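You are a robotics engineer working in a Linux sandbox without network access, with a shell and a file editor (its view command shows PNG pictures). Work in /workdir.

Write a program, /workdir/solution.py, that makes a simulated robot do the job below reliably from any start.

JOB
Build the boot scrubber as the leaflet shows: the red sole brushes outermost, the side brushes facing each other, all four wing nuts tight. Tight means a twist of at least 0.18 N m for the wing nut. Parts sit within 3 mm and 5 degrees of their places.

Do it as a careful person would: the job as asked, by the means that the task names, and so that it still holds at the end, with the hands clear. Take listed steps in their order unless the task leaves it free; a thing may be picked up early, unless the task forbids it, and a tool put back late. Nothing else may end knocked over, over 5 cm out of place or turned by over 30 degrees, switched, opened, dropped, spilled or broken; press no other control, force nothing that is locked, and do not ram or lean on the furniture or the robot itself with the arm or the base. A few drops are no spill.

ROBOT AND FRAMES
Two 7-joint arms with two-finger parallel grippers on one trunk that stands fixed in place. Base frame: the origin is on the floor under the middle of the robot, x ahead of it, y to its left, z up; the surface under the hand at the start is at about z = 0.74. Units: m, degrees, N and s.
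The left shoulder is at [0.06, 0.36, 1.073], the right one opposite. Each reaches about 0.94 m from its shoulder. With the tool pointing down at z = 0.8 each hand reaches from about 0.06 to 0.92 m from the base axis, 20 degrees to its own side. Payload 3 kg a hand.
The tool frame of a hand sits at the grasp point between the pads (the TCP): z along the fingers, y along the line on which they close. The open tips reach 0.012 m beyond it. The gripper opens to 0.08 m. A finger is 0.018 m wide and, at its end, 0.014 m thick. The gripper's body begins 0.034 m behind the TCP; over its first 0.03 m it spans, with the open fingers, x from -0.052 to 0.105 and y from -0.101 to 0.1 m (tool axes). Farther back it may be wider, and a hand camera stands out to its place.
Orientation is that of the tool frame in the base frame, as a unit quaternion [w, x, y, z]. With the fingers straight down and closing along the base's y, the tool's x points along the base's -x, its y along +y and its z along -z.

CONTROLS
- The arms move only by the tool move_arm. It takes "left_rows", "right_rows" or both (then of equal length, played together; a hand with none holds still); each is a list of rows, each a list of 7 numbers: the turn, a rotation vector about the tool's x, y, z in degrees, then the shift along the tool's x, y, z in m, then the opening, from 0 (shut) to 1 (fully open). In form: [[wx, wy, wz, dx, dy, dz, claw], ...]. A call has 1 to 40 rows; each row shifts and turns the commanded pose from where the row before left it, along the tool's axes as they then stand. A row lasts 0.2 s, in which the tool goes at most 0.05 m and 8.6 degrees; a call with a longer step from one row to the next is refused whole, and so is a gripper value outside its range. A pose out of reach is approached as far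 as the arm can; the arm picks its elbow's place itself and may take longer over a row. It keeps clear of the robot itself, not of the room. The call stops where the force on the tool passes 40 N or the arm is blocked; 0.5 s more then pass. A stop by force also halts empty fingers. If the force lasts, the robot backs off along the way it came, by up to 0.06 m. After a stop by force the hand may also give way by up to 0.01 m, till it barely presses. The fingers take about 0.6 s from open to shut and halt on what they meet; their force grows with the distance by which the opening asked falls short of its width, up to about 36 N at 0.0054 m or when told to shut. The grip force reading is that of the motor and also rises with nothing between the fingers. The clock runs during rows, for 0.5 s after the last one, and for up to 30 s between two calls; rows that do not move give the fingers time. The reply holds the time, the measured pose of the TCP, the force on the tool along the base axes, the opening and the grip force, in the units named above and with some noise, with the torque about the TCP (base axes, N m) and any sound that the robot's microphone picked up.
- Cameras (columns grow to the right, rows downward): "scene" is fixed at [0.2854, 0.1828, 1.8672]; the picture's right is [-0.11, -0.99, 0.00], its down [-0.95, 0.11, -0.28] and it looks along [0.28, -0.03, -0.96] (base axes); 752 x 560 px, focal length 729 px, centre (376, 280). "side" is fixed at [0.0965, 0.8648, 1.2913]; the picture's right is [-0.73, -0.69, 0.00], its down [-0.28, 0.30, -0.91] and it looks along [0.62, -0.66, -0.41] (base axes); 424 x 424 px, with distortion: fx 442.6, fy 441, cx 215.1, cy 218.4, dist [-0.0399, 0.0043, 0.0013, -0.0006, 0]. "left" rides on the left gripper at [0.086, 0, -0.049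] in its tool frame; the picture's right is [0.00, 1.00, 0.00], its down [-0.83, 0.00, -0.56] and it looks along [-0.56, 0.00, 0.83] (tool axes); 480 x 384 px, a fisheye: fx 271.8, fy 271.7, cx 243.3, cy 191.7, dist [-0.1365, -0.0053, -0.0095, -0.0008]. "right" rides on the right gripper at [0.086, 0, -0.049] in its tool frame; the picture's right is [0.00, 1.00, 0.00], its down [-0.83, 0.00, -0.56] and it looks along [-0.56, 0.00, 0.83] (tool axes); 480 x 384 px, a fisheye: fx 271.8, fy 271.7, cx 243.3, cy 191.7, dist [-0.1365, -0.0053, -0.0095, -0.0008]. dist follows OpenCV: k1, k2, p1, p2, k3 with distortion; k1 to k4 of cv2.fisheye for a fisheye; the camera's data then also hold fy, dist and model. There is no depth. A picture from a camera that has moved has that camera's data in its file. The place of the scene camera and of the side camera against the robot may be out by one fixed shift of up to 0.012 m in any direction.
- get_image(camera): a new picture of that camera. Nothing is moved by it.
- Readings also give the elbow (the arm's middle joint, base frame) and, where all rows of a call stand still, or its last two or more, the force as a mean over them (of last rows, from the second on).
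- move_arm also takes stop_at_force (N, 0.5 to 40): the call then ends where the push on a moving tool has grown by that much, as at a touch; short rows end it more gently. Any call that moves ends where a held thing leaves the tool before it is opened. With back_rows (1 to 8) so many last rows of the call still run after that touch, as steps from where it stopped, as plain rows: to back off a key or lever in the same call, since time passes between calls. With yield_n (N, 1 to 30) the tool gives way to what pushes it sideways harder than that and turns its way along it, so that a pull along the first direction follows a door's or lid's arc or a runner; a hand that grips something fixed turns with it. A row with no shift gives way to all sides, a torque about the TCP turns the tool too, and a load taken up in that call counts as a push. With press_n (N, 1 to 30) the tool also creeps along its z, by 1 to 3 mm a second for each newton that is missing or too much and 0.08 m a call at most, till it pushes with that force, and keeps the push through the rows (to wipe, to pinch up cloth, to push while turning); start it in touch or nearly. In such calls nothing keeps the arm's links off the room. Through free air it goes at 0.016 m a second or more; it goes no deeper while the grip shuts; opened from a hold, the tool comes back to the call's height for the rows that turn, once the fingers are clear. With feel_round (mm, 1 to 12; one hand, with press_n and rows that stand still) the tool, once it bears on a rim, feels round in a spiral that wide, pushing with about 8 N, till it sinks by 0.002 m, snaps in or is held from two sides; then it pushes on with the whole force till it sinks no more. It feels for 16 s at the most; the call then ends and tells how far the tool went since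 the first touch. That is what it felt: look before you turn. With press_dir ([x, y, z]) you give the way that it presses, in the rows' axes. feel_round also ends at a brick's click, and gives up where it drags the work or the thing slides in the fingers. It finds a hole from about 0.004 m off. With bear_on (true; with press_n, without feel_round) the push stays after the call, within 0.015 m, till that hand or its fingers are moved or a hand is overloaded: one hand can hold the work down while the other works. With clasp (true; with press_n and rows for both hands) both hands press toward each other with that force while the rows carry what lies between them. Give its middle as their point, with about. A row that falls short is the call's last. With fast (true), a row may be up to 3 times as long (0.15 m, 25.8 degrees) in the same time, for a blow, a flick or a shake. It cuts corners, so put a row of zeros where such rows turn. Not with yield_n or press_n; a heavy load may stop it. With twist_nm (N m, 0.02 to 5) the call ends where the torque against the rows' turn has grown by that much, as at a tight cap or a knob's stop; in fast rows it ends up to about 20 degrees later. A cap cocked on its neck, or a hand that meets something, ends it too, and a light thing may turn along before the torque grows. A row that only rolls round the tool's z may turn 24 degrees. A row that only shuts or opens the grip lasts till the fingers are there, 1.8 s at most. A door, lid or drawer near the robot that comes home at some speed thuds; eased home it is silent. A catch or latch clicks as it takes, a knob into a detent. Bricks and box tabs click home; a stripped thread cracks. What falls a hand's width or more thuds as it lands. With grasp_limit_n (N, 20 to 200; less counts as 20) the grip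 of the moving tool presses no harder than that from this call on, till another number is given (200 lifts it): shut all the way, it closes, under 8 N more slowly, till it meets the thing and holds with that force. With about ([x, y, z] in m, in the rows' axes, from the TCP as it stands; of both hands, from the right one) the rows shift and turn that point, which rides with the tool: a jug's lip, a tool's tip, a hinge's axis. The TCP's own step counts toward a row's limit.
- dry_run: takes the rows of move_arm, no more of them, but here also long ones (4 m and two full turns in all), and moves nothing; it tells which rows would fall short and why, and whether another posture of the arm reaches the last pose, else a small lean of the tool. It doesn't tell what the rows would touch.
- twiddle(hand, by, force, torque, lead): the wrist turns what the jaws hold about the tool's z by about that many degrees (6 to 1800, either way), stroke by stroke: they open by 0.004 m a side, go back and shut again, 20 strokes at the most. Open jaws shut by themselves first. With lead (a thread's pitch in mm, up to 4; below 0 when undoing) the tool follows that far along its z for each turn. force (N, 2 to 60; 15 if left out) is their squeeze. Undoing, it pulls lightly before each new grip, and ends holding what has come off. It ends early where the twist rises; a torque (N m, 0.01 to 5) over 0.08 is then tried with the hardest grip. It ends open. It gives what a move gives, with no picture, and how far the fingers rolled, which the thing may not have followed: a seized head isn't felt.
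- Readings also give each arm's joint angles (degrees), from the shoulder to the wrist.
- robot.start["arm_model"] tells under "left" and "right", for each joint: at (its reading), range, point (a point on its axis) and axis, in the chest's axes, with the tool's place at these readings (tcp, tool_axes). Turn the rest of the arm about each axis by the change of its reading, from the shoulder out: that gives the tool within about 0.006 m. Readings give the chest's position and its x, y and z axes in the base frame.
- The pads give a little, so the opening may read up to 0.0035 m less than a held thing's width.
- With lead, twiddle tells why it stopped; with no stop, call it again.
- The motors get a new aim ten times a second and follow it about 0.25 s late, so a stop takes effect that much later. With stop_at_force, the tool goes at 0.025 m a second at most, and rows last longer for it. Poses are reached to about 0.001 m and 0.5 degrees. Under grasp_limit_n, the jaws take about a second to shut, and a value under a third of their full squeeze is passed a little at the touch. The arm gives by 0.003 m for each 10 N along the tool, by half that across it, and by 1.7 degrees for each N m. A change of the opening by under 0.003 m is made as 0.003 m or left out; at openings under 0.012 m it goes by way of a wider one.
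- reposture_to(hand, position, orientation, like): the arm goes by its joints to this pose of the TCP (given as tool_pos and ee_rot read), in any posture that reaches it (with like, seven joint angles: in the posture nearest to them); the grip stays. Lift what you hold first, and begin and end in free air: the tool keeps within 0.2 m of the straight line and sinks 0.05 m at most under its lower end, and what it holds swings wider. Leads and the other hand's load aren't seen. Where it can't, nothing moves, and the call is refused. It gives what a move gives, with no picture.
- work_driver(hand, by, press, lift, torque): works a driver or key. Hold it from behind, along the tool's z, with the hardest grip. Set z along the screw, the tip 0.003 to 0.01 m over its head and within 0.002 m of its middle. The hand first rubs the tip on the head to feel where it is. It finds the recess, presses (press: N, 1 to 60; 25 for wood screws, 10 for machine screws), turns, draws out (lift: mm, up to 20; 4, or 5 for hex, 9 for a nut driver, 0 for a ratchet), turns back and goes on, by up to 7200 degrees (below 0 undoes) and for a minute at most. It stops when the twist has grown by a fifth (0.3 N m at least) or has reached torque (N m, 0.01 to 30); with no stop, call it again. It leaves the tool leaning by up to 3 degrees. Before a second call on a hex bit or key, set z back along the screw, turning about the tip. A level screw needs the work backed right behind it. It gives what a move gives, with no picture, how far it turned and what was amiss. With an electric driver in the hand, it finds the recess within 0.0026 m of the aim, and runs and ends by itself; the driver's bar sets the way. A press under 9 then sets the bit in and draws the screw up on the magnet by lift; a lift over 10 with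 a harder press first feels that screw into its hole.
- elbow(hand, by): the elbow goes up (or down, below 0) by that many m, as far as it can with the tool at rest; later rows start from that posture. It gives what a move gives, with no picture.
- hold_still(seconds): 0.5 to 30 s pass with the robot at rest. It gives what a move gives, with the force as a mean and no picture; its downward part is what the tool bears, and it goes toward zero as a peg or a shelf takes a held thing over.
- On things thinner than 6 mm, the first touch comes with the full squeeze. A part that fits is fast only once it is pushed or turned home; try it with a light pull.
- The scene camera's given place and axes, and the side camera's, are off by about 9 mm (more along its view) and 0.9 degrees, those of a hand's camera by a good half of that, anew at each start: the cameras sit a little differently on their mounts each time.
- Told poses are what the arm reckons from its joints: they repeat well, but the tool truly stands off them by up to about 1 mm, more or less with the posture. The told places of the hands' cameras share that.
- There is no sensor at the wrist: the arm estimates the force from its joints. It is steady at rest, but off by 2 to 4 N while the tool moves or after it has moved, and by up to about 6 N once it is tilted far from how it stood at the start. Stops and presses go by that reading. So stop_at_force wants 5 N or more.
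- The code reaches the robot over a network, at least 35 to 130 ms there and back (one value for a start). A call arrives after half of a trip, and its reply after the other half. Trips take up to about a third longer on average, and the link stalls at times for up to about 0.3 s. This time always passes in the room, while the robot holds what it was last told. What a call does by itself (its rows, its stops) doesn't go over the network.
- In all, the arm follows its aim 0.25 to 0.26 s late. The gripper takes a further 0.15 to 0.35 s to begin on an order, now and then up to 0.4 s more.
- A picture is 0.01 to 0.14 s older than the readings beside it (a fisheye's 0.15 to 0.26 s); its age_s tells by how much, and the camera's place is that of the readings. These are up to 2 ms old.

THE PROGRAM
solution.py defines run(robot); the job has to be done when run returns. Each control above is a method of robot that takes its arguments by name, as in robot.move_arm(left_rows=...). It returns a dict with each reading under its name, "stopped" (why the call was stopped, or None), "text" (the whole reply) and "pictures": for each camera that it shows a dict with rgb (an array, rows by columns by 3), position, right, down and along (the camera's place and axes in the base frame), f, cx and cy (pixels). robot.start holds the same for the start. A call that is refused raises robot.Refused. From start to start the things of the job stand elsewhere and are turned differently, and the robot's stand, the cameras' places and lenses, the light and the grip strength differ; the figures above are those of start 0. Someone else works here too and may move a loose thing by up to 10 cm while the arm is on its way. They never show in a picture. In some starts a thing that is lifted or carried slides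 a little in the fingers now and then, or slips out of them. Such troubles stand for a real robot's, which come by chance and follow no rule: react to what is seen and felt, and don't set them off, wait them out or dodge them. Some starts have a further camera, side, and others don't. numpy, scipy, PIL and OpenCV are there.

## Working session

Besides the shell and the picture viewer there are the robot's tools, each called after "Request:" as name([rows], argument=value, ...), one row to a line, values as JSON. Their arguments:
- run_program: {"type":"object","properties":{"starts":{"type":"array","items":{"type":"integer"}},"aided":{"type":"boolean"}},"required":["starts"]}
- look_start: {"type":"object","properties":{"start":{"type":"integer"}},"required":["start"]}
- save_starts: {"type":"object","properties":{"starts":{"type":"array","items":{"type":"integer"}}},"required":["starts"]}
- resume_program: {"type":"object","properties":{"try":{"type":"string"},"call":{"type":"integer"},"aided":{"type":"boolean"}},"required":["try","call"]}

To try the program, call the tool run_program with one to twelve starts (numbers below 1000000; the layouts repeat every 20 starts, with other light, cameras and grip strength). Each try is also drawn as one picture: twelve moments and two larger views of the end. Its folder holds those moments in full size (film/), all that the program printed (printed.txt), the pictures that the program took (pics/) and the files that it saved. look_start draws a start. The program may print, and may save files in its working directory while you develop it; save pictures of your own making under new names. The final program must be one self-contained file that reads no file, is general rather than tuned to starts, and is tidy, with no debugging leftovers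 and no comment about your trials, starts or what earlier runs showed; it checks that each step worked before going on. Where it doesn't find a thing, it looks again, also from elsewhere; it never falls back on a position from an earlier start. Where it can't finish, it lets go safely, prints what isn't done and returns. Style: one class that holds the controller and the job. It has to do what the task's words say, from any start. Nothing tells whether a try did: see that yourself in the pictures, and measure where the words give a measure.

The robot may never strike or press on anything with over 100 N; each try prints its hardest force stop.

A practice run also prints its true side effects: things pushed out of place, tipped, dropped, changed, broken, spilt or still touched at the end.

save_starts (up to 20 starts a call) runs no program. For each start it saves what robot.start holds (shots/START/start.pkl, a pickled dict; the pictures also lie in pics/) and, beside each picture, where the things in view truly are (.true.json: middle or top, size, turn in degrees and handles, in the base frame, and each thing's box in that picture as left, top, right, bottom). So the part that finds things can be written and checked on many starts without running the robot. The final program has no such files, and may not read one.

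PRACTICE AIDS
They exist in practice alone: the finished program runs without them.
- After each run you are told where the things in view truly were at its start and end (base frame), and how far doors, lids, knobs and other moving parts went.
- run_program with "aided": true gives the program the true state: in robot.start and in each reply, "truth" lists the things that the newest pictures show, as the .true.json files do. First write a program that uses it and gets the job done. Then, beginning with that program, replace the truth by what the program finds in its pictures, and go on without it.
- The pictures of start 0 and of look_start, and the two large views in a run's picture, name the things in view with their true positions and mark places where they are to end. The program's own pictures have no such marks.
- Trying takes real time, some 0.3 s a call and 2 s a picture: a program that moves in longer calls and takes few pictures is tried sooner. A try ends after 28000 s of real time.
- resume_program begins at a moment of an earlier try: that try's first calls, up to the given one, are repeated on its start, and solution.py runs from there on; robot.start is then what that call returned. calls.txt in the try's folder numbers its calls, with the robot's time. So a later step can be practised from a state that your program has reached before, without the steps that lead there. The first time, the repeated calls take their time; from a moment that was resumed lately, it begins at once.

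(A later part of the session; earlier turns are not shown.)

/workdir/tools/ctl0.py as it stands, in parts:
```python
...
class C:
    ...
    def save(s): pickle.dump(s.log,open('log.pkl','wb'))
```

Request:
run_program(starts=[1010,1011,1012,1013,1014,1015,1016,1017,1018,1019])

```text
start 1010: the program ran to its end; ended at 1750 s after 696 calls; force stops 0; side effects: none; picture: runs/021_start1010/film.png
truly, at the start (base frame, m): scrubber base middle [0.706, 0.006, 0.795], turned 177.0 degrees; stiff sole brush middle [0.728, 0.337, 0.765], turned -90.0 degrees; soft sole brush middle [0.503, 0.295, 0.761], turned -168.0 degrees; soft sole brush middle [0.794, 0.337, 0.765], turned -90.0 degrees; stiff sole brush middle [0.662, 0.337, 0.765], turned -90.0 degrees; clamp bar middle [0.584, -0.235, 0.754], turned 0.0 degrees; side brush middle [0.712, -0.235, 0.767], turned 0.0 degrees; clamp bar middle [0.64, -0.235, 0.754], turned 0.0 degrees; side brush middle [0.798, -0.235, 0.767], turned 0.0 degrees; spacer middle [0.502, 0.378, 0.751], turned 155.0 degrees; spacer middle [0.665, 0.216, 0.76], turned -18.0 degrees; spacer middle [0.623, 0.173, 0.76], turned 101.0 degrees; spacer middle [0.84, 0.278, 0.751], turned -8.0 degrees; wing nut middle [0.626, -0.394, 0.756], turned -59.0 degrees; wing nut middle [0.667, -0.37, 0.758], turned -90.0 degrees; wing nut middle [0.733, -0.37, 0.758], turned -90.0 degrees
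truly, at the end (base frame, m): scrubber base middle [0.642, 0.003, 0.795], turned 177.0 degrees; stiff sole brush middle [0.644, 0.072, 0.77], turned -2.0 degrees; soft sole brush middle [0.643, 0.026, 0.77], turned 178.0 degrees; soft sole brush middle [0.641, -0.02, 0.77], turned -3.0 degrees; stiff sole brush middle [0.639, -0.066, 0.77], turned -2.0 degrees; clamp bar middle [0.557, 0.006, 0.773], turned -2.0 degrees; side brush middle [0.57, 0.005, 0.818], turned -2.0 degrees; clamp bar middle [0.727, -0.001, 0.773], turned -3.0 degrees; side brush middle [0.714, -0.001, 0.818], turned 177.0 degrees; spacer middle [0.555, -0.039, 0.789], turned 120.0 degrees; spacer middle [0.559, 0.053, 0.789], turned -39.0 degrees; spacer middle [0.724, -0.047, 0.789], turned 88.0 degrees; spacer middle [0.728, 0.045, 0.789], turned -31.0 degrees; wing nut middle [0.729, 0.045, 0.845], turned 33.0 degrees; wing nut middle [0.559, 0.052, 0.845], turned -164.0 degrees; wing nut middle [0.555, -0.039, 0.845], turned -68.0 degrees
The boot scrubber is built.

start 1011: the program ran to its end; ended at 1736 s after 703 calls; force stops 0; side effects: none; picture: runs/021_start1011/film.png
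truly, at the start (base frame, m): scrubber base middle [0.664, 0.026, 0.795], turned -169.0 degrees; stiff sole brush middle [0.678, 0.337, 0.765], turned -90.0 degrees; soft sole brush middle [0.446, 0.302, 0.761], turned 4.0 degrees; soft sole brush middle [0.782, 0.355, 0.765], turned -121.0 degrees; stiff sole brush middle [0.612, 0.337, 0.765], turned -90.0 degrees; clamp bar middle [0.532, -0.212, 0.754], turned -174.0 degrees; side brush middle [0.662, -0.235, 0.767], turned 0.0 degrees; clamp bar middle [0.59, -0.235, 0.754], turned 0.0 degrees; side brush middle [0.748, -0.235, 0.767], turned 0.0 degrees; spacer middle [0.421, 0.228, 0.751], turned 55.0 degrees; spacer middle [0.638, 0.178, 0.76], turned 44.0 degrees; spacer middle [0.662, 0.215, 0.76], turned -97.0 degrees; spacer middle [0.744, 0.197, 0.76], turned -90.0 degrees; wing nut middle [0.551, -0.37, 0.758], turned -90.0 degrees; wing nut middle [0.617, -0.37, 0.758], turned -90.0 degrees; wing nut middle [0.683, -0.37, 0.758], turned -90.0 degrees
truly, at the end (base frame, m): scrubber base middle [0.626, 0.027, 0.795], turned -168.0 degrees; stiff sole brush middle [0.612, 0.095, 0.77], turned -168.0 degrees; soft sole brush middle [0.621, 0.049, 0.77], turned 12.0 degrees; soft sole brush middle [0.631, 0.005, 0.77], turned 12.0 degrees; stiff sole brush middle [0.64, -0.04, 0.77], turned 12.0 degrees; clamp bar middle [0.709, 0.045, 0.773], turned -167.0 degrees; side brush middle [0.556, 0.012, 0.818], turned 12.0 degrees; clamp bar middle [0.543, 0.01, 0.773], turned 12.0 degrees; side brush middle [0.697, 0.042, 0.818], turned -168.0 degrees; spacer middle [0.7, 0.09, 0.789], turned 57.0 degrees; spacer middle [0.553, -0.036, 0.789], turned 18.0 degrees; spacer middle [0.533, 0.055, 0.789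], turned -123.0 degrees; spacer middle [0.719, 0.0, 0.788], turned -107.0 degrees; wing nut middle [0.719, 0.0, 0.845], turned 172.0 degrees; wing nut middle [0.7, 0.09, 0.845], turned -77.0 degrees; wing nut middle [0.534, 0.055, 0.845], turned -173.0 degrees
Could not fit a red sole brush: the red sole brush has moved.
The boot scrubber is built.

start 1012: the program ran to its end; ended at 1901 s after 719 calls; force stops 0; side effects: none; picture: runs/021_start1012/film.png
truly, at the start (base frame, m): scrubber base middle [0.676, -0.009, 0.795], turned 0.0 degrees; stiff sole brush middle [0.678, 0.337, 0.765], turned -90.0 degrees; soft sole brush middle [0.534, 0.373, 0.765], turned -99.0 degrees; soft sole brush middle [0.778, 0.337, 0.765], turned 80.0 degrees; stiff sole brush middle [0.612, 0.337, 0.765], turned -90.0 degrees; clamp bar middle [0.514, -0.191, 0.754], turned -176.0 degrees; side brush middle [0.662, -0.235, 0.767], turned 0.0 degrees; clamp bar middle [0.59, -0.235, 0.754], turned 0.0 degrees; side brush middle [0.748, -0.235, 0.767], turned 0.0 degrees; spacer middle [0.45, 0.219, 0.751], turned -121.0 degrees; spacer middle [0.608, 0.154, 0.751], turned -123.0 degrees; spacer middle [0.574, 0.185, 0.76], turned 79.0 degrees; spacer middle [0.762, 0.187, 0.76], turned -70.0 degrees; wing nut middle [0.551, -0.37, 0.758], turned -90.0 degrees; wing nut middle [0.606, -0.362, 0.756], turned 71.0 degrees; wing nut middle [0.694, -0.355, 0.756], turned 175.0 degrees
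truly, at the end (base frame, m): scrubber base middle [0.637, -0.001, 0.795], turned 1.0 degrees; stiff sole brush middle [0.635, 0.068, 0.77], turned 1.0 degrees; soft sole brush middle [0.637, -0.023, 0.77], turned 1.0 degrees; soft sole brush middle [0.636, 0.023, 0.77], turned -179.0 degrees; stiff sole brush middle [0.638, -0.069, 0.77], turned 1.0 degrees; clamp bar middle [0.552, -0.002, 0.773], turned -179.0 degrees; side brush middle [0.566, -0.001, 0.818], turned 1.0 degrees; clamp bar middle [0.721, 0.001, 0.773], turned 1.0 degrees; side brush middle [0.709, 0.001, 0.818], turned -179.0 degrees; spacer middle [0.552, 0.044, 0.789], turned -135.0 degrees; spacer middle [0.721, 0.046, 0.789], turned -149.0 degrees; spacer middle [0.722, -0.045, 0.789], turned 76.0 degrees; spacer middle [0.553, -0.048, 0.789], turned -105.0 degrees; wing nut middle [0.552, -0.048, 0.845], turned 139.0 degrees; wing nut middle [0.551, 0.044, 0.845], turned 16.0 degrees; wing nut middle [0.722, -0.045, 0.845], turned 174.0 degrees
The boot scrubber is built.

start 1013: the program ran to its end; ended at 1931 s after 756 calls; force stops 0; side effects: none; picture: runs/021_start1013/film.png
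truly, at the start (base frame, m): scrubber base middle [0.627, 0.006, 0.795], turned -94.0 degrees; stiff sole brush middle [0.678, 0.337, 0.765], turned -90.0 degrees; soft sole brush middle [0.499, 0.355, 0.764], turned 124.0 degrees; soft sole brush middle [0.752, 0.389, 0.765], turned 93.0 degrees; stiff sole brush middle [0.612, 0.337, 0.765], turned -90.0 degrees; clamp bar middle [0.534, -0.235, 0.754], turned 0.0 degrees; side brush middle [0.662, -0.235, 0.767], turned 0.0 degrees; clamp bar middle [0.59, -0.235, 0.754], turned 0.0 degrees; side brush middle [0.748, -0.235, 0.767], turned 0.0 degrees; spacer middle [0.554, 0.242, 0.76], turned -7.0 degrees; spacer middle [0.57, 0.156, 0.751], turned -32.0 degrees; spacer middle [0.696, 0.17, 0.76], turned -165.0 degrees; spacer middle [0.766, 0.19, 0.76], turned -146.0 degrees; wing nut middle [0.798, -0.151, 0.747], turned -95.0 degrees; wing nut middle [0.617, -0.37, 0.758], turned -90.0 degrees; wing nut middle [0.683, -0.37, 0.758], turned -90.0 degrees
truly, at the end (base frame, m): scrubber base middle [0.627, 0.004, 0.795], turned -94.0 degrees; stiff sole brush middle [0.696, 0.0, 0.77], turned -94.0 degrees; soft sole brush middle [0.65, 0.003, 0.77], turned 86.0 degrees; soft sole brush middle [0.605, 0.006, 0.77], turned 86.0 degrees; stiff sole brush middle [0.558, 0.009, 0.77], turned -94.0 degrees; clamp bar middle [0.633, 0.089, 0.773], turned -94.0 degrees; side brush middle [0.632, 0.075, 0.818], turned -94.0 degrees; clamp bar middle [0.621, -0.08, 0.773], turned -94.0 degrees; side brush middle [0.622, -0.068, 0.818], turned 86.0 degrees; spacer middle [0.678, 0.086, 0.789], turned -31.0 degrees; spacer middle [0.667, -0.084, 0.789], turned 40.0 degrees; spacer middle [0.575, -0.077, 0.788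], turned -159.0 degrees; spacer middle [0.587, 0.092, 0.788], turned -160.0 degrees; wing nut middle [0.667, -0.084, 0.845], turned 157.0 degrees; wing nut middle [0.679, 0.086, 0.845], turned -3.0 degrees; wing nut middle [0.587, 0.092, 0.845], turned 117.0 degrees
Could not fit a yellow sole brush: the yellow sole brush has moved.
Could not tighten a wing nut: the right arm fell short (out of reach).
The boot scrubber is built.

start 1014: the program ran to its end; ended at 1983 s after 833 calls; force stops 0; side effects: none; picture: runs/021_start1014/film.png
truly, at the start (base frame, m): scrubber base middle [0.696, 0.006, 0.795], turned -96.0 degrees; stiff sole brush middle [0.663, 0.326, 0.765], turned -86.0 degrees; soft sole brush middle [0.498, 0.313, 0.763], turned 109.0 degrees; soft sole brush middle [0.744, 0.393, 0.765], turned -103.0 degrees; stiff sole brush middle [0.613, 0.334, 0.765], turned -90.0 degrees; clamp bar middle [0.527, -0.229, 0.754], turned 175.0 degrees; side brush middle [0.662, -0.235, 0.767], turned 0.0 degrees; clamp bar middle [0.59, -0.235, 0.754], turned 0.0 degrees; side brush middle [0.748, -0.235, 0.767], turned 0.0 degrees; spacer middle [0.548, 0.193, 0.76], turned -90.0 degrees; spacer middle [0.585, 0.175, 0.76], turned -163.0 degrees; spacer middle [0.617, 0.149, 0.749], turned -7.0 degrees; spacer middle [0.727, 0.232, 0.76], turned 52.0 degrees; wing nut middle [0.549, -0.402, 0.756], turned -177.0 degrees; wing nut middle [0.639, -0.348, 0.756], turned 50.0 degrees; wing nut middle [0.683, -0.37, 0.758], turned -90.0 degrees
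truly, at the end (base frame, m): scrubber base middle [0.652, 0.008, 0.795], turned -96.0 degrees; stiff sole brush middle [0.584, 0.016, 0.77], turned -96.0 degrees; soft sole brush middle [0.629, 0.011, 0.77], turned 84.0 degrees; soft sole brush middle [0.675, 0.006, 0.77], turned 84.0 degrees; stiff sole brush middle [0.721, 0.001, 0.77], turned -96.0 degrees; clamp bar middle [0.661, 0.093, 0.773], turned 84.0 degrees; side brush middle [0.661, 0.079, 0.818], turned -96.0 degrees; clamp bar middle [0.644, -0.076, 0.773], turned -96.0 degrees; side brush middle [0.644, -0.063, 0.818], turned 84.0 degrees; spacer middle [0.708, 0.088, 0.789], turned -107.0 degrees; spacer middle [0.616, 0.097, 0.789], turned 176.0 degrees; spacer middle [0.689, -0.081, 0.789], turned 69.0 degrees; spacer middle [0.597, -0.071, 0.789], turned 19.0 degrees; wing nut middle [0.689, -0.081, 0.845], turned -65.0 degrees; wing nut middle [0.597, -0.071, 0.845], turned 174.0 degrees; wing nut middle [0.616, 0.098, 0.845], turned -174.0 degrees
Could not fit a yellow sole brush: the yellow sole brush does not sit at its place.
The boot scrubber is built.

start 1015: the program ran to its end; ended at 1899 s after 781 calls; force stops 0; side effects: none; picture: runs/021_start1015/film.png
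truly, at the start (base frame, m): scrubber base middle [0.633, 0.106, 0.795], turned -91.0 degrees; stiff sole brush middle [0.766, 0.406, 0.765], turned 174.0 degrees; soft sole brush middle [0.465, 0.447, 0.761], turned -47.0 degrees; soft sole brush middle [0.714, 0.302, 0.765], turned -5.0 degrees; stiff sole brush middle [0.614, 0.435, 0.765], turned -92.0 degrees; clamp bar middle [0.528, -0.131, 0.754], turned 0.0 degrees; side brush middle [0.655, -0.131, 0.767], turned 0.0 degrees; clamp bar middle [0.584, -0.131, 0.754], turned 0.0 degrees; side brush middle [0.741, -0.131, 0.767], turned 0.0 degrees; spacer middle [0.532, 0.306, 0.76], turned -7.0 degrees; spacer middle [0.65, 0.246, 0.749], turned 178.0 degrees; spacer middle [0.575, 0.381, 0.76], turned -91.0 degrees; spacer middle [0.791, 0.356, 0.749], turned 90.0 degrees; wing nut middle [0.726, -0.266, 0.756], turned 102.0 degrees; wing nut middle [0.585, -0.255, 0.756], turned -73.0 degrees; wing nut middle [0.654, -0.253, 0.756], turned 55.0 degrees
truly, at the end (base frame, m): scrubber base middle [0.571, 0.108, 0.795], turned -90.0 degrees; stiff sole brush middle [0.502, 0.109, 0.77], turned 90.0 degrees; soft sole brush middle [0.594, 0.108, 0.77], turned -90.0 degrees; soft sole brush middle [0.548, 0.108, 0.77], turned -90.0 degrees; stiff sole brush middle [0.639, 0.108, 0.77], turned -90.0 degrees; clamp bar middle [0.571, 0.193, 0.773], turned 90.0 degrees; side brush middle [0.572, 0.179, 0.818], turned -90.0 degrees; clamp bar middle [0.571, 0.023, 0.773], turned -90.0 degrees; side brush middle [0.571, 0.037, 0.818], turned 91.0 degrees; spacer middle [0.618, 0.193, 0.789], turned -10.0 degrees; spacer middle [0.525, 0.023, 0.789], turned -158.0 degrees; spacer middle [0.526, 0.193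, 0.789], turned -123.0 degrees; spacer middle [0.616, 0.024, 0.788], turned 59.0 degrees; wing nut middle [0.617, 0.193, 0.845], turned 111.0 degrees; wing nut middle [0.524, 0.023, 0.845], turned -64.0 degrees; wing nut middle [0.525, 0.193, 0.845], turned 9.0 degrees
The boot scrubber is built.

start 1016: the program ran to its end; ended at 2523 s after 1083 calls; force stops 0; side effects: none; picture: runs/021_start1016/film.png
truly, at the start (base frame, m): scrubber base middle [0.619, -0.081, 0.795], turned -84.0 degrees; stiff sole brush middle [0.678, 0.237, 0.765], turned -90.0 degrees; soft sole brush middle [0.446, 0.216, 0.761], turned 7.0 degrees; soft sole brush middle [0.792, 0.279, 0.763], turned -58.0 degrees; stiff sole brush middle [0.612, 0.237, 0.765], turned -90.0 degrees; clamp bar middle [0.534, -0.335, 0.754], turned 0.0 degrees; side brush middle [0.662, -0.335, 0.767], turned 0.0 degrees; clamp bar middle [0.59, -0.335, 0.754], turned 0.0 degrees; side brush middle [0.748, -0.335, 0.767], turned 0.0 degrees; spacer middle [0.448, 0.275, 0.751], turned -152.0 degrees; spacer middle [0.645, 0.099, 0.76], turned -48.0 degrees; spacer middle [0.703, 0.105, 0.76], turned 129.0 degrees; spacer middle [0.758, 0.075, 0.76], turned 115.0 degrees; wing nut middle [0.555, -0.515, 0.748], turned -31.0 degrees; wing nut middle [0.629, -0.461, 0.756], turned -88.0 degrees; wing nut middle [0.683, -0.47, 0.758], turned -90.0 degrees
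truly, at the end (base frame, m): scrubber base middle [0.584, -0.083, 0.795], turned -84.0 degrees; stiff sole brush middle [0.653, -0.075, 0.77], turned -84.0 degrees; soft sole brush middle [0.561, -0.085, 0.77], turned -84.0 degrees; soft sole brush middle [0.607, -0.08, 0.77], turned -83.0 degrees; stiff sole brush middle [0.516, -0.09, 0.77], turned -84.0 degrees; clamp bar middle [0.574, 0.0, 0.773], turned -84.0 degrees; side brush middle [0.575, -0.012, 0.818], turned -84.0 degrees; clamp bar middle [0.593, -0.168, 0.773], turned -84.0 degrees; side brush middle [0.592, -0.155, 0.818], turned 97.0 degrees; spacer middle [0.548, -0.173, 0.789], turned -75.0 degrees; spacer middle [0.639, -0.162, 0.789], turned 93.0 degrees; spacer middle [0.62, 0.006, 0.789], turned 111.0 degrees; wing nut middle [0.548, -0.173, 0.845], turned -77.0 degrees; wing nut middle [0.639, -0.163, 0.845], turned -76.0 degrees; wing nut middle [0.529, -0.004, 0.845], turned 47.0 degrees; wing nut middle [0.62, 0.006, 0.845], turned -88.0 degrees
Could not fit a yellow sole brush: the yellow sole brush slipped out of the left hand.
Could not fit a yellow sole brush: the left hand did not close as it should.
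Could not fit a yellow sole brush: the right hand did not close as it should.
Could not fit a yellow sole brush: the left hand did not close as it should.
Could not fit a clamp bar: the clamp bar slipped out of the right hand.
Could not tighten a wing nut: the right arm fell short (out of reach).
Could not fit a wing nut: the wing nut slipped out of the right hand.
The boot scrubber is built.

start 1017: the program ran to its end; ended at 2196 s after 781 calls; force stops 0; side effects: none; picture: runs/021_start1017/film.png
truly, at the start (base frame, m): scrubber base middle [0.625, -0.035, 0.795], turned -90.0 degrees; stiff sole brush middle [0.673, 0.271, 0.765], turned -89.0 degrees; soft sole brush middle [0.471, 0.255, 0.762], turned 45.0 degrees; soft sole brush middle [0.739, 0.272, 0.765], turned -89.0 degrees; stiff sole brush middle [0.585, 0.327, 0.765], turned -89.0 degrees; clamp bar middle [0.534, -0.285, 0.754], turned 0.0 degrees; side brush middle [0.662, -0.285, 0.767], turned 0.0 degrees; clamp bar middle [0.59, -0.285, 0.754], turned 0.0 degrees; side brush middle [0.734, -0.284, 0.767], turned -3.0 degrees; spacer middle [0.556, 0.153, 0.76], turned 173.0 degrees; spacer middle [0.685, 0.106, 0.76], turned 111.0 degrees; spacer middle [0.6, 0.126, 0.76], turned -63.0 degrees; spacer middle [0.795, 0.266, 0.749], turned -81.0 degrees; wing nut middle [0.584, -0.445, 0.756], turned 144.0 degrees; wing nut middle [0.634, -0.423, 0.756], turned 157.0 degrees; wing nut middle [0.69, -0.405, 0.756], turned 110.0 degrees
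truly, at the end (base frame, m): scrubber base middle [0.625, -0.031, 0.795], turned -89.0 degrees; stiff sole brush middle [0.556, -0.031, 0.77], turned -89.0 degrees; soft sole brush middle [0.647, -0.03, 0.77], turned -89.0 degrees; soft sole brush middle [0.602, -0.031, 0.77], turned -89.0 degrees; stiff sole brush middle [0.693, -0.029, 0.77], turned -89.0 degrees; clamp bar middle [0.623, 0.054, 0.773], turned -89.0 degrees; side brush middle [0.626, -0.102, 0.818], turned 91.0 degrees; clamp bar middle [0.625, -0.115, 0.773], turned -89.0 degrees; side brush middle [0.624, 0.041, 0.818], turned -89.0 degrees; spacer middle [0.578, 0.053, 0.789], turned 161.0 degrees; spacer middle [0.58, -0.116, 0.789], turned 147.0 degrees; spacer middle [0.67, 0.055, 0.789], turned -36.0 degrees; spacer middle [0.671, -0.115, 0.789], turned -74.0 degrees; wing nut middle [0.669, 0.055, 0.845], turned -156.0 degrees; wing nut middle [0.58, -0.116, 0.845], turned -83.0 degrees; wing nut middle [0.577, 0.054, 0.845], turned -69.0 degrees
The boot scrubber is built.

start 1018: the program ran to its end; ended at 1775 s after 737 calls; force stops 0; side effects: none; picture: runs/021_start1018/film.png
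truly, at the start (base frame, m): scrubber base middle [0.639, -0.032, 0.795], turned -165.0 degrees; stiff sole brush middle [0.694, 0.306, 0.765], turned 90.0 degrees; soft sole brush middle [0.489, 0.235, 0.761], turned -178.0 degrees; soft sole brush middle [0.828, 0.283, 0.765], turned 125.0 degrees; stiff sole brush middle [0.632, 0.294, 0.765], turned 101.0 degrees; clamp bar middle [0.584, -0.285, 0.754], turned 0.0 degrees; side brush middle [0.712, -0.285, 0.767], turned 0.0 degrees; clamp bar middle [0.64, -0.285, 0.754], turned 0.0 degrees; side brush middle [0.798, -0.285, 0.767], turned 0.0 degrees; spacer middle [0.508, 0.192, 0.751], turned -82.0 degrees; spacer middle [0.611, 0.163, 0.76], turned -59.0 degrees; spacer middle [0.697, 0.123, 0.76], turned 97.0 degrees; spacer middle [0.816, 0.131, 0.76], turned 7.0 degrees; wing nut middle [0.625, -0.439, 0.756], turned 110.0 degrees; wing nut middle [0.667, -0.42, 0.758], turned -90.0 degrees; wing nut middle [0.724, -0.401, 0.756], turned -35.0 degrees
truly, at the end (base frame, m): scrubber base middle [0.621, -0.032, 0.795], turned -165.0 degrees; stiff sole brush middle [0.639, -0.099, 0.77], turned -165.0 degrees; soft sole brush middle [0.627, -0.054, 0.77], turned -165.0 degrees; soft sole brush middle [0.615, -0.01, 0.77], turned -165.0 degrees; stiff sole brush middle [0.603, 0.034, 0.77], turned -165.0 degrees; clamp bar middle [0.703, -0.011, 0.773], turned 15.0 degrees; side brush middle [0.69, -0.014, 0.818], turned -165.0 degrees; clamp bar middle [0.539, -0.054, 0.773], turned 15.0 degrees; side brush middle [0.551, -0.05, 0.818], turned 15.0 degrees; spacer middle [0.691, 0.034, 0.789], turned -82.0 degrees; spacer middle [0.715, -0.054, 0.789], turned -82.0 degrees; spacer middle [0.526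, -0.009, 0.789], turned 106.0 degrees; spacer middle [0.55, -0.098, 0.789], turned -16.0 degrees; wing nut middle [0.527, -0.01, 0.845], turned -139.0 degrees; wing nut middle [0.691, 0.034, 0.845], turned -151.0 degrees; wing nut middle [0.715, -0.054, 0.845], turned -115.0 degrees
Could not fit a red sole brush: the red sole brush has moved.
The boot scrubber is built.

start 1019: the program ran to its end; ended at 2071 s after 808 calls; force stops 0; side effects: none; picture: runs/021_start1019/film.png
truly, at the start (base frame, m): scrubber base middle [0.671, -0.051, 0.795], turned -91.0 degrees; stiff sole brush middle [0.728, 0.287, 0.765], turned -90.0 degrees; soft sole brush middle [0.494, 0.187, 0.756], turned -91.0 degrees; soft sole brush middle [0.793, 0.332, 0.765], turned 78.0 degrees; stiff sole brush middle [0.662, 0.287, 0.765], turned -90.0 degrees; clamp bar middle [0.584, -0.285, 0.754], turned 0.0 degrees; side brush middle [0.712, -0.285, 0.767], turned 0.0 degrees; clamp bar middle [0.64, -0.285, 0.754], turned 0.0 degrees; side brush middle [0.798, -0.285, 0.767], turned 0.0 degrees; spacer middle [0.612, 0.281, 0.76], turned -67.0 degrees; spacer middle [0.63, 0.156, 0.76], turned 59.0 degrees; spacer middle [0.65, 0.096, 0.749], turned 3.0 degrees; spacer middle [0.794, 0.147, 0.76], turned -90.0 degrees; wing nut middle [0.601, -0.42, 0.758], turned -90.0 degrees; wing nut middle [0.638, -0.409, 0.756], turned 37.0 degrees; wing nut middle [0.76, -0.409, 0.756], turned -137.0 degrees
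truly, at the end (base frame, m): scrubber base middle [0.614, -0.055, 0.795], turned -91.0 degrees; stiff sole brush middle [0.683, -0.056, 0.77], turned -91.0 degrees; soft sole brush middle [0.591, -0.054, 0.77], turned -91.0 degrees; soft sole brush middle [0.637, -0.055, 0.77], turned 89.0 degrees; stiff sole brush middle [0.546, -0.054, 0.77], turned -91.0 degrees; clamp bar middle [0.615, 0.03, 0.773], turned -91.0 degrees; side brush middle [0.615, 0.016, 0.818], turned -91.0 degrees; clamp bar middle [0.612, -0.139, 0.773], turned -91.0 degrees; side brush middle [0.613, -0.127, 0.818], turned 89.0 degrees; spacer middle [0.567, -0.139, 0.789], turned -93.0 degrees; spacer middle [0.569, 0.03, 0.789], turned 45.0 degrees; spacer middle [0.659, -0.14, 0.789], turned 56.0 degrees; spacer middle [0.661, 0.029, 0.789], turned -111.0 degrees; wing nut middle [0.57, 0.031, 0.845], turned -127.0 degrees; wing nut middle [0.567, -0.139, 0.845], turned 89.0 degrees; wing nut middle [0.662, 0.03, 0.845], turned 76.0 degrees
Could not fit a red sole brush: the red sole brush has moved.
The boot scrubber is built.
```

```bash
cd /workdir; ls runs/021_start1013/pics | tail -8; ls runs/021_start1013/film; grep -n "twiddle\|twist" runs/021_start1013/calls.txt | cut -c1-220 | tail -50; python3 - <<'E'
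from PIL import Image
im=Image.open('/workdir/runs/021_start1013/film/'+sorted(__import__('os').listdir('/workdir/runs/021_start1013/film'))[-1]); print(im.size)
E
```

```text
802_right.json
802_right.png
804_right.json
804_right.png
815_right.json
815_right.png
817_right.json
817_right.png
00_0s.png
01_49s.png
02_101s.png
03_168s.png
04_266s.png
05_376s.png
06_588s.png
07_768s.png
08_1035s.png
09_1344s.png
10_1597s.png
11_1931s.png
422:422 864.5 s twiddle
425:425 931.5 s twiddle
494:494 1126.6 s twiddle
578:578 1343.9 s twiddle
614:614 1440.8 s twiddle
709:709 1701.8 s twiddle
718:718 1741.0 s twiddle
727:727 1782.8 s twiddle
736:736 1824.8 s twiddle
745:745 1901.4 s twiddle
748:748 1916.4 s twiddle
(640, 400)
```

```bash
cd /workdir; grep -n "def " solution.py | sed -n 1,400p | cut -c1-130 | tail -110
```

```text
667:def largest_patch(mask):
672:def full_size(image):
676:def table_top(views):
684:def cloth_heights(views, things, table):
695:def best_views(views, point, count=3):
697:    def worth(view):
704:def upright_axis(placed):
710:def tipped(model, placed, up):
717:def is_long(kind):
721:def lowest(model, placed):
725:def middle_of(thing):
729:def thing_at(kind, placed, merit=1.0):
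733:def judged(views, kind, placed, blockers=(), credit=1.0):
741:def fit_level(views, kind, placed, blockers=(), span=12 * MM):
753:def fit(views, kind, placed, heights, blockers=()):
785:def solids_of(things):
789:def merit_of(thing):
793:def locate(views, kinds, spots, heights, blockers=()):
824:def search(views, kinds, known, region, wanted):
855:def spot_base(views):
867:def fit_base(views, placed, fitted, others=()):
875:def sorted_out(views, base, fitted, table):
877:    def wanted(kinds):
891:def neighbours(thing, things):
897:def is_unclear(thing):
902:def fit_anyhow(views, thing, heights, blockers):
918:def fit_again(views, thing, others, radius):
939:def outline(solids, spacing):
949:def hand_points(opening, width):
958:def room_maps(heights):
963:def crowding(maps, points):
974:def upright(thing):
980:def tilt_of(thing):
984:def hold_on(kind, up, closing, along=0.0, pitch=0.0, depth=11.0):
999:def grips(thing):
1021:def pinches(thing):
1040:def landing(held, width):
1054:def can_pass_over(held):
1059:def is_at(thing, seat):
1070:def gap_between(thing, other):
1090:    def __init__(self, robot):
1108:    def tool(self, hand):
1113:    def width(self, hand):
1116:    def azimuth(self, hand, point):
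1119:    def yaw_and_lean(self, hand, tool):
1126:    def spare_reach(self, hand, tool):
1132:    def forearm_roll(self, hand, tool):
1139:    def strain(self, hand, tool):
1152:    def poses_along(self, hand, goals, step=0.045, swing=8.0):
1165:    def rows(self, hand, poses):
1171:    def play(self, hand, poses, **options):
1188:    def move(self, hand, *goals, **pace):
1197:    def feel_towards(self, hand, goal, force=8):
1202:    def set_fingers(self, hand, opening):
1206:    def can_move(self, hand, *goals):
1210:    def outer_points(self, hand):
1218:    def route(self, hand, goal):
1222:        def is_clear(poses):
1237:    def travel(self, hand, goal):
1240:    def winding(self, hand):
1245:    def park(self, hand):
1260:    def get_ready(self, hand):
1270:    def assembly(self):
1276:    def things(self):
1280:    def heights(self, left_out=None):
1283:    def look(self, hand):
1293:    def viewpoint(self, hand, target, back, swing):
1305:    def look_at(self, hand, thing, back, swings):
1321:    def look_around(self, hand, thing, back):
1326:    def scan(self, hand):
1338:    def find_base(self, views):
1348:    def calibrate_cameras(self, scans):
1370:    def survey(self):
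1384:    def measure_base(self, hand):
1393:    def sight_at(self, views, kind, seat):
1409:    def check_sole_brushes(self, views):
1417:    def inspect(self, hand, thing):
1435:    def doubts(self, thing):
1439:    def check_hold(self, hand):
1457:    def cost_at(self, hand, tool, maps, width, slacks=SLACKS):
1471:    def plan_fitting(self, hand, grip, place, maps):
1495:    def plan_ending(self, hand, grip, thing, place, maps):
1503:    def plan(self, thing, place, hands=HANDS):
1527:    def nearest_hand(self, thing):
1530:    def choose(self, kind, place):
1544:    def close_on(self, hand, held, width, leeway=3):
1552:    def release(self, hand, opening):
1556:    def rise(self, hand, height):
1561:    def pick(self, plan, views):
1589:    def lay_down(self, hand):
1615:    def set_aside_a_neighbour(self, thing):
1629:    def push_free(self, hand, thing):
1658:    def pass_over(self, giver):
1687:    def rock(self, hand):
1694:    def insert(self, hand, fitting):
1700:        def tool(height):
1703:        def height():
1733:    def check_seat(self, hand, kind, place):
1749:    def install(self, kind, place):
1779:    def stroke_start(self, hand, place):
1783:    def tighten(self, nut):
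1785:        def tool(yaw):
1788:        def wound_back():
1791:        def follow_fingers(fall):
1828:    def place_for_base(self):
1843:    def fetch_base(self):
1871:    def let_go(self):
1884:    def steps_left(self):
1897:    def build(self):
1920:def run(robot):
```

```bash
cd /workdir; sed -n 1685,1921p solution.py; sed -n 415,432p runs/021_start1013/calls.txt | cut -c1-200
```

```text
        self.check_hold(taker)

    def rock(self, hand):
        """Works the held part round under a light push, so that it slips off what it has caught on."""
        pushed = shift(z=-2 * MM) @ self.aim[hand]
        round_trip = [pose(0.8 * MM * way) @ pushed @ turn(Z, twist) for twist in (0, 0.5, -0.5)
                      for way in circle(0, 0, 0, 1, 6)]
        self.play(hand, [self.aim[hand], pushed, *round_trip, pushed])

    def insert(self, hand, fitting):
        """Lowers the held part into its slot or over its studs, feeling for the way in where it stands on the rim."""
        held = self.held[hand]
        rim = (RIB_TOP if held.kind in (YELLOW, RED) else STUD_TOP) - fitting.seat[2, 3]
        entered = max(rim - 8 * MM, (rim + fitting.fall) / 2)

        def tool(height):
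            return shift(z=height) @ self.base.pose @ fitting.seat @ inverse(held.pose)

        def height():
            return self.tool(hand)[2, 3] - tool(0)[2, 3]

        for spiral in (3, 5, 5):
            if self.base_seen_by != hand:
                self.measure_base(hand)
            self.travel(hand, tool(rim + 0.025))
            view = self.check_hold(hand)
            seen = refine([view], self.base.model, self.base.pose, springs((2, 2, 0.01), (0.01, 0.01, 1)),
                          blockers=solids_of(self.assembly()[1:]))
            support = edge_support([view], self.base.model, seen, solids_of(self.assembly()[1:]))
            if support > 0.25 and distance(seen @ fitting.seat, self.base.pose @ fitting.seat) < 2.5 * MM:
                self.move(hand, tool(rim + 4 * MM), step=0.01)
                self.feel_towards(hand, tool(fitting.fall), 7)
                if height() > entered:
                    self.play(hand, [self.aim[hand]] * 4, press_n=7, feel_round=spiral,
                              press_dir=(-self.aim[hand][2, :3]).tolist())
                if height() < entered and distance(self.tool(hand), tool(height())) < 8 * MM:
                    break
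                self.rise(hand, 0.02)
            self.base_seen_by = None
        else:
            raise RuntimeError(f"the {held.kind} does not go in")
        for _ in range(3):
            if height() > fitting.fall + 2 * MM and held.kind != NUT:
                self.rock(hand)
                self.feel_towards(hand, shift(z=fitting.fall - height()) @ self.aim[hand], 10)
        self.release(hand, fitting.opening)
        self.rise(hand, 0.025)

    def check_seat(self, hand, kind, place):
        """Tells whether a part is seen at its place and counts it as fitted; one that hangs above counts as loose."""
        found = self.sight_at(self.measure_base(hand), kind, self.base.pose @ place @ shift(z=(kind == NUT) * THREAD))
        if found.merit < 0.38:
            return False
        self.loose = [other for other in self.loose if distance(other.pose, found.pose) > 0.01]
        if not is_at(found, self.base.pose @ place):
            self.loose.append(found)
            return False
        local = inverse(self.base.pose @ place) @ found.pose
        seat = place @ shift(z=min(local[2, 3], THREAD)) @ turn(Z, heading(local[:3, 0])) if kind == NUT else place
        self.fitted.append(Record(kind=kind, place=place, pose=seat, tightened=0))
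        return True

    # ------------------------------------------------------------ the steps

    def install(self, kind, place):
        """Fits a part of this kind, by way of the table where it has to be turned over or gripped anew."""
        for attempt in range(7):
            if self.failures and self.check_seat(self.base_seen_by or self.nearest_hand(self.base), kind, place):
                return
            plan = self.choose(kind, place)
            hand, thing = plan.hand, plan.thing
            if plan.fitting and kind == BAR and all(part.kind != BAR for part in self.fitted):
                self.check_sole_brushes(self.measure_base(hand))
            if plan.fitting and self.base_seen_by != hand:
                self.measure_base(hand)
            views = self.inspect(hand, thing)
            plan = self.plan(thing, plan.place, [hand])
            if plan.tight and self.set_aside_a_neighbour(thing):
                continue
            if plan.cost == np.inf or is_unclear(thing) and attempt == 0 and self.failures % 3 == 2:
                self.push_free(hand, thing)
                continue
            self.pick(plan, views)
            if plan.fitting:
                self.insert(hand, plan.fitting)
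                if not self.check_seat(hand, kind, place):
                    raise RuntimeError(f"the {kind} does not sit at its place")
                return
            if tilt_of(thing) > 45 and can_pass_over(self.held[hand]):
                self.pass_over(hand)
                hand = OTHER[hand]
            self.lay_down(hand)
        raise RuntimeError(f"no grip brings a {kind} to its place")

    def stroke_start(self, hand, place):
        """The tool's yaw over a stud from which the wrist can make half a turn with room to spare."""
        return self.azimuth(hand, (self.base.pose @ place)[:3, 3]) + WRIST_MIDDLE[hand] + 90

    def tighten(self, nut):
        """Runs a wing nut down in half turns, then lets the wrist draw it tight."""
        def tool(yaw):
            return pose((self.base.pose @ nut.pose)[:3, 3] + (FINGER_TIP + 4 * MM) * Z) @ turn(Z, yaw) @ DOWN

        def wound_back():
            return tool(start + 30 - (start + 30 - heading((self.base.pose @ nut.pose)[:3, 0])) % 180)

        def follow_fingers(fall):
            height = max(0, nut.pose[2, 3] - nut.place[2, 3] - fall)
            yaw = heading((inverse(self.base.pose) @ self.aim[hand])[:3, 0])
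            nut.pose = nut.place @ shift(z=height) @ turn(Z, yaw)
            self.set_fingers(hand, AROUND_WINGS)

        hand = min(HANDS, key=lambda hand: self.strain(hand, tool(self.stroke_start(hand, nut.place)))
                   + 3 * (hand != self.base_seen_by))
        self.get_ready(hand)
        if self.base_seen_by != hand:
            self.measure_base(hand)
        start = self.stroke_start(hand, nut.place)
        self.opening[hand] = AROUND_WINGS
        self.travel(hand, shift(z=0.025) @ wound_back())
        if self.feel_towards(hand, wound_back()) > 2 * MM:
            raise RuntimeError("something is in the way of the fingers at the wing nut")
        while nut.pose[2, 3] > nut.place[2, 3] + PITCH / 4:
            self.close_on(hand, None, 14)
            met = self.play(hand, self.poses_along(hand, [shift(z=-PITCH / 2) @ tool(start - 180)], swing=22.5),
                            twist_nm=0.5)
            follow_fingers(THREAD if met else PITCH / 2)
            self.move(hand, wound_back(), swing=22.5)
        for _ in range(8):
            self.reading = self.robot.twiddle(hand=hand, by=720, lead=PITCH / MM, torque=TIGHT)
            self.aim[hand], tight = self.tool(hand), "torque asked for" in (self.reading["stopped"] or "")
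            follow_fingers(THREAD)
            if tight:
                break
            self.move(hand, wound_back(), swing=22.5)
        self.rise(hand, 0.025)
        found = self.sight_at(self.measure_base(hand), NUT, self.base.pose @ nut.pose)
        local = inverse(nut.place) @ inverse(self.base.pose) @ found.pose
        nut.pose = nut.place @ turn(Z, heading(local[:3, 0]))
        if not tight or local[2, 3] > 3.5 * MM:
            raise RuntimeError("a wing nut is not tight")
        nut.tightened += 1

    def place_for_base(self):
        """The nearest shift of the base after which both arms reach its studs and the leaflet is out of their way."""
        rim = apply(self.base.pose, self.base.model.points[self.base.model.points[:, 2] < 2 * MM])
        in_way = widened((self.heights(self.base) > TABLE + 2 * MM).astype(np.uint8), 4) | ~self.table
        tall = widened(height_map(self.scenery), 60)
        options = []
        for dx, dy in product(np.arange(0, -0.26, -0.01), np.arange(-0.12, 0.125, 0.01)):
            tools = [shift(dx, dy) @ self.base.pose @ place @ DOWN for place in PLACES[NUT]]
            short = max(0, 0.025 - min(self.spare_reach(hand, tool) for hand in HANDS for tool in tools))
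            swept = rim + np.linspace(0.05, 1, 20)[:, None, None] * [dx, dy, 0]
            met = (in_way[cells(swept)] > in_way[cells(rim)]).mean()
            near = (tall[cells(swept[-1])] > TABLE + 0.02).any()
            options.append((np.hypot(dx, dy) + abs(dy) + 20 * short + 50 * met + 0.2 * near, dx, dy))
        return shift(*min(options)[1:])

    def fetch_base(self):
        """Slides the base into the reach of both arms, with the fingers spread between its ribs."""
        move = self.place_for_base()
        if np.linalg.norm(move[:3, 3]) < 0.015:
            return
        maps = room_maps(self.heights())
        tools = [self.base.pose @ shift(z=0.0285) @ turn(Z, yaw) @ DOWN @ turn(Y, pitch) for yaw in (90, -90)
                 for pitch in (0, 12, -12)]
        costs = [(min(self.cost_at(hand, tool, maps, 56, [(4, 0)])[0], 99) + self.strain(hand, tool)
                  + self.strain(hand, move @ tool), hand, tool)
                 for hand, tool in product(HANDS, tools)]
        _, hand, tool = min(costs, key=lambda option: option[0])
        grip = inverse(self.base.pose) @ tool
        if self.base_seen_by != hand:
            self.measure_base(hand)
        tool = self.base.pose @ grip
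        self.opening[hand] = 0.06
        self.travel(hand, shift(z=0.015) @ tool)
        if self.feel_towards(hand, tool) > 2 * MM:
            raise RuntimeError("something is in the way of the fingers at the base")
        self.set_fingers(hand, OPENING)
        self.play(hand, self.poses_along(hand, [move @ tool], 8 * MM))
        self.set_fingers(hand, 0.06)
        self.base.pose = self.tool(hand) @ inverse(grip)
        self.base.pose = pose([*self.base.pose[:2, 3], TABLE]) @ turn(Z, heading(self.base.pose[:3, 0]))
        self.rise(hand, 0.02)
        self.measure_base(hand)

    def let_go(self):
        """Leaves both hands empty and above everything, setting down what they still hold."""
        for hand in HANDS:
            with suppress(*self.troubles):
                if self.held[hand]:
                    self.lay_down(hand)
            with suppress(*self.troubles):
                if self.held[hand]:
                    self.feel_towards(hand, shift(z=TABLE - self.aim[hand][2, 3]) @ self.aim[hand], 6)
            with suppress(*self.troubles):
                self.release(hand, min(OPENING, self.width(hand) + 0.006))
                self.rise(hand, max(0.005, CARRYING_HEIGHT - self.aim[hand][2, 3]))

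    def steps_left(self):
        """The leaflet's steps that are still to do, in their order: what each is, and what does it."""
        steps = []
        for kind, places in PLACES.items():
            for place in places:
                part = next((part for part in self.fitted if part.place is place), None)
                if not part:
                    steps.append((f"fit a {kind}", partial(self.install, kind, place)))
                if kind == NUT and not (part and part.tightened):
                    steps.append((f"tighten a {kind}", partial(self.tighten, part)))
        return steps + [(f"check that a {NUT} has stayed tight", partial(self.tighten, part))
                        for part in self.fitted if part.kind == NUT and part.tightened < 2]

    def build(self):
        """Works through the steps; after a failure it empties the hands, looks over the table and tries again."""
        for _ in range(12 * TRIES):
            try:
                if not self.surveyed:
                    self.survey()
                if not self.fitted:
                    self.fetch_base()
                self.steps_left()[0][1]()
                self.failures = 0
            except self.troubles as trouble:
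                print(f"Could not {self.steps_left()[0][0]}: {trouble}.")
                self.failures, self.surveyed = self.failures + 1, False
                self.let_go()
            if self.failures == TRIES or not self.steps_left():
                break
        for hand in HANDS:
            with suppress(*self.troubles):
                self.park(hand)
        undone = [name for name, _ in self.steps_left()]
        print(f"Not done: {', '.join(undone)}." if undone else "The boot scrubber is built.")


def run(robot):
    Scrubber(robot).build()
415 794.7 s move_arm
416 796.3 s move_arm
417 799.0 s move_arm
418 800.4 s move_arm
419 802.8 s move_arm
420 804.4 s move_arm
421 807.0 s move_arm
422 864.5 s twiddle
423 865.9 s move_arm
424 867.0 s move_arm
425 931.5 s twiddle
426 932.8 s move_arm
427 935.2 s move_arm
428 939.7 s move_arm
429 939.8 s get_image
430 942.9 s move_arm
431 943.0 s get_image
432 952.3 s move_arm
```

```bash
cd /workdir; mkdir -p /tmp/ends; python3 - <<'E'
from PIL import Image, ImageDraw
import glob, os, json
import numpy as np
for name, runs in (('a',[f'020_start{1000+i}' for i in range(10)]),('b',[f'021_start{1010+i}' for i in range(10)])):
    sheet=Image.new('RGB',(480*4,384*3))
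    for k,r in enumerate(runs):
        pics=sorted(glob.glob(f'runs/{r}/pics/*.png'), key=lambda p:int(os.path.basename(p).split('_')[0]))
        im=Image.open(pics[-1]).convert('RGB')
        d=ImageDraw.Draw(im); d.text((4,4),r+' '+os.path.basename(pics[-1]),fill=(255,255,0))
        sheet.paste(im,((k%4)*480,(k//4)*384))
    sheet.save(f'/tmp/ends/last_{name}.png')
E
```

```text
(no output)
```

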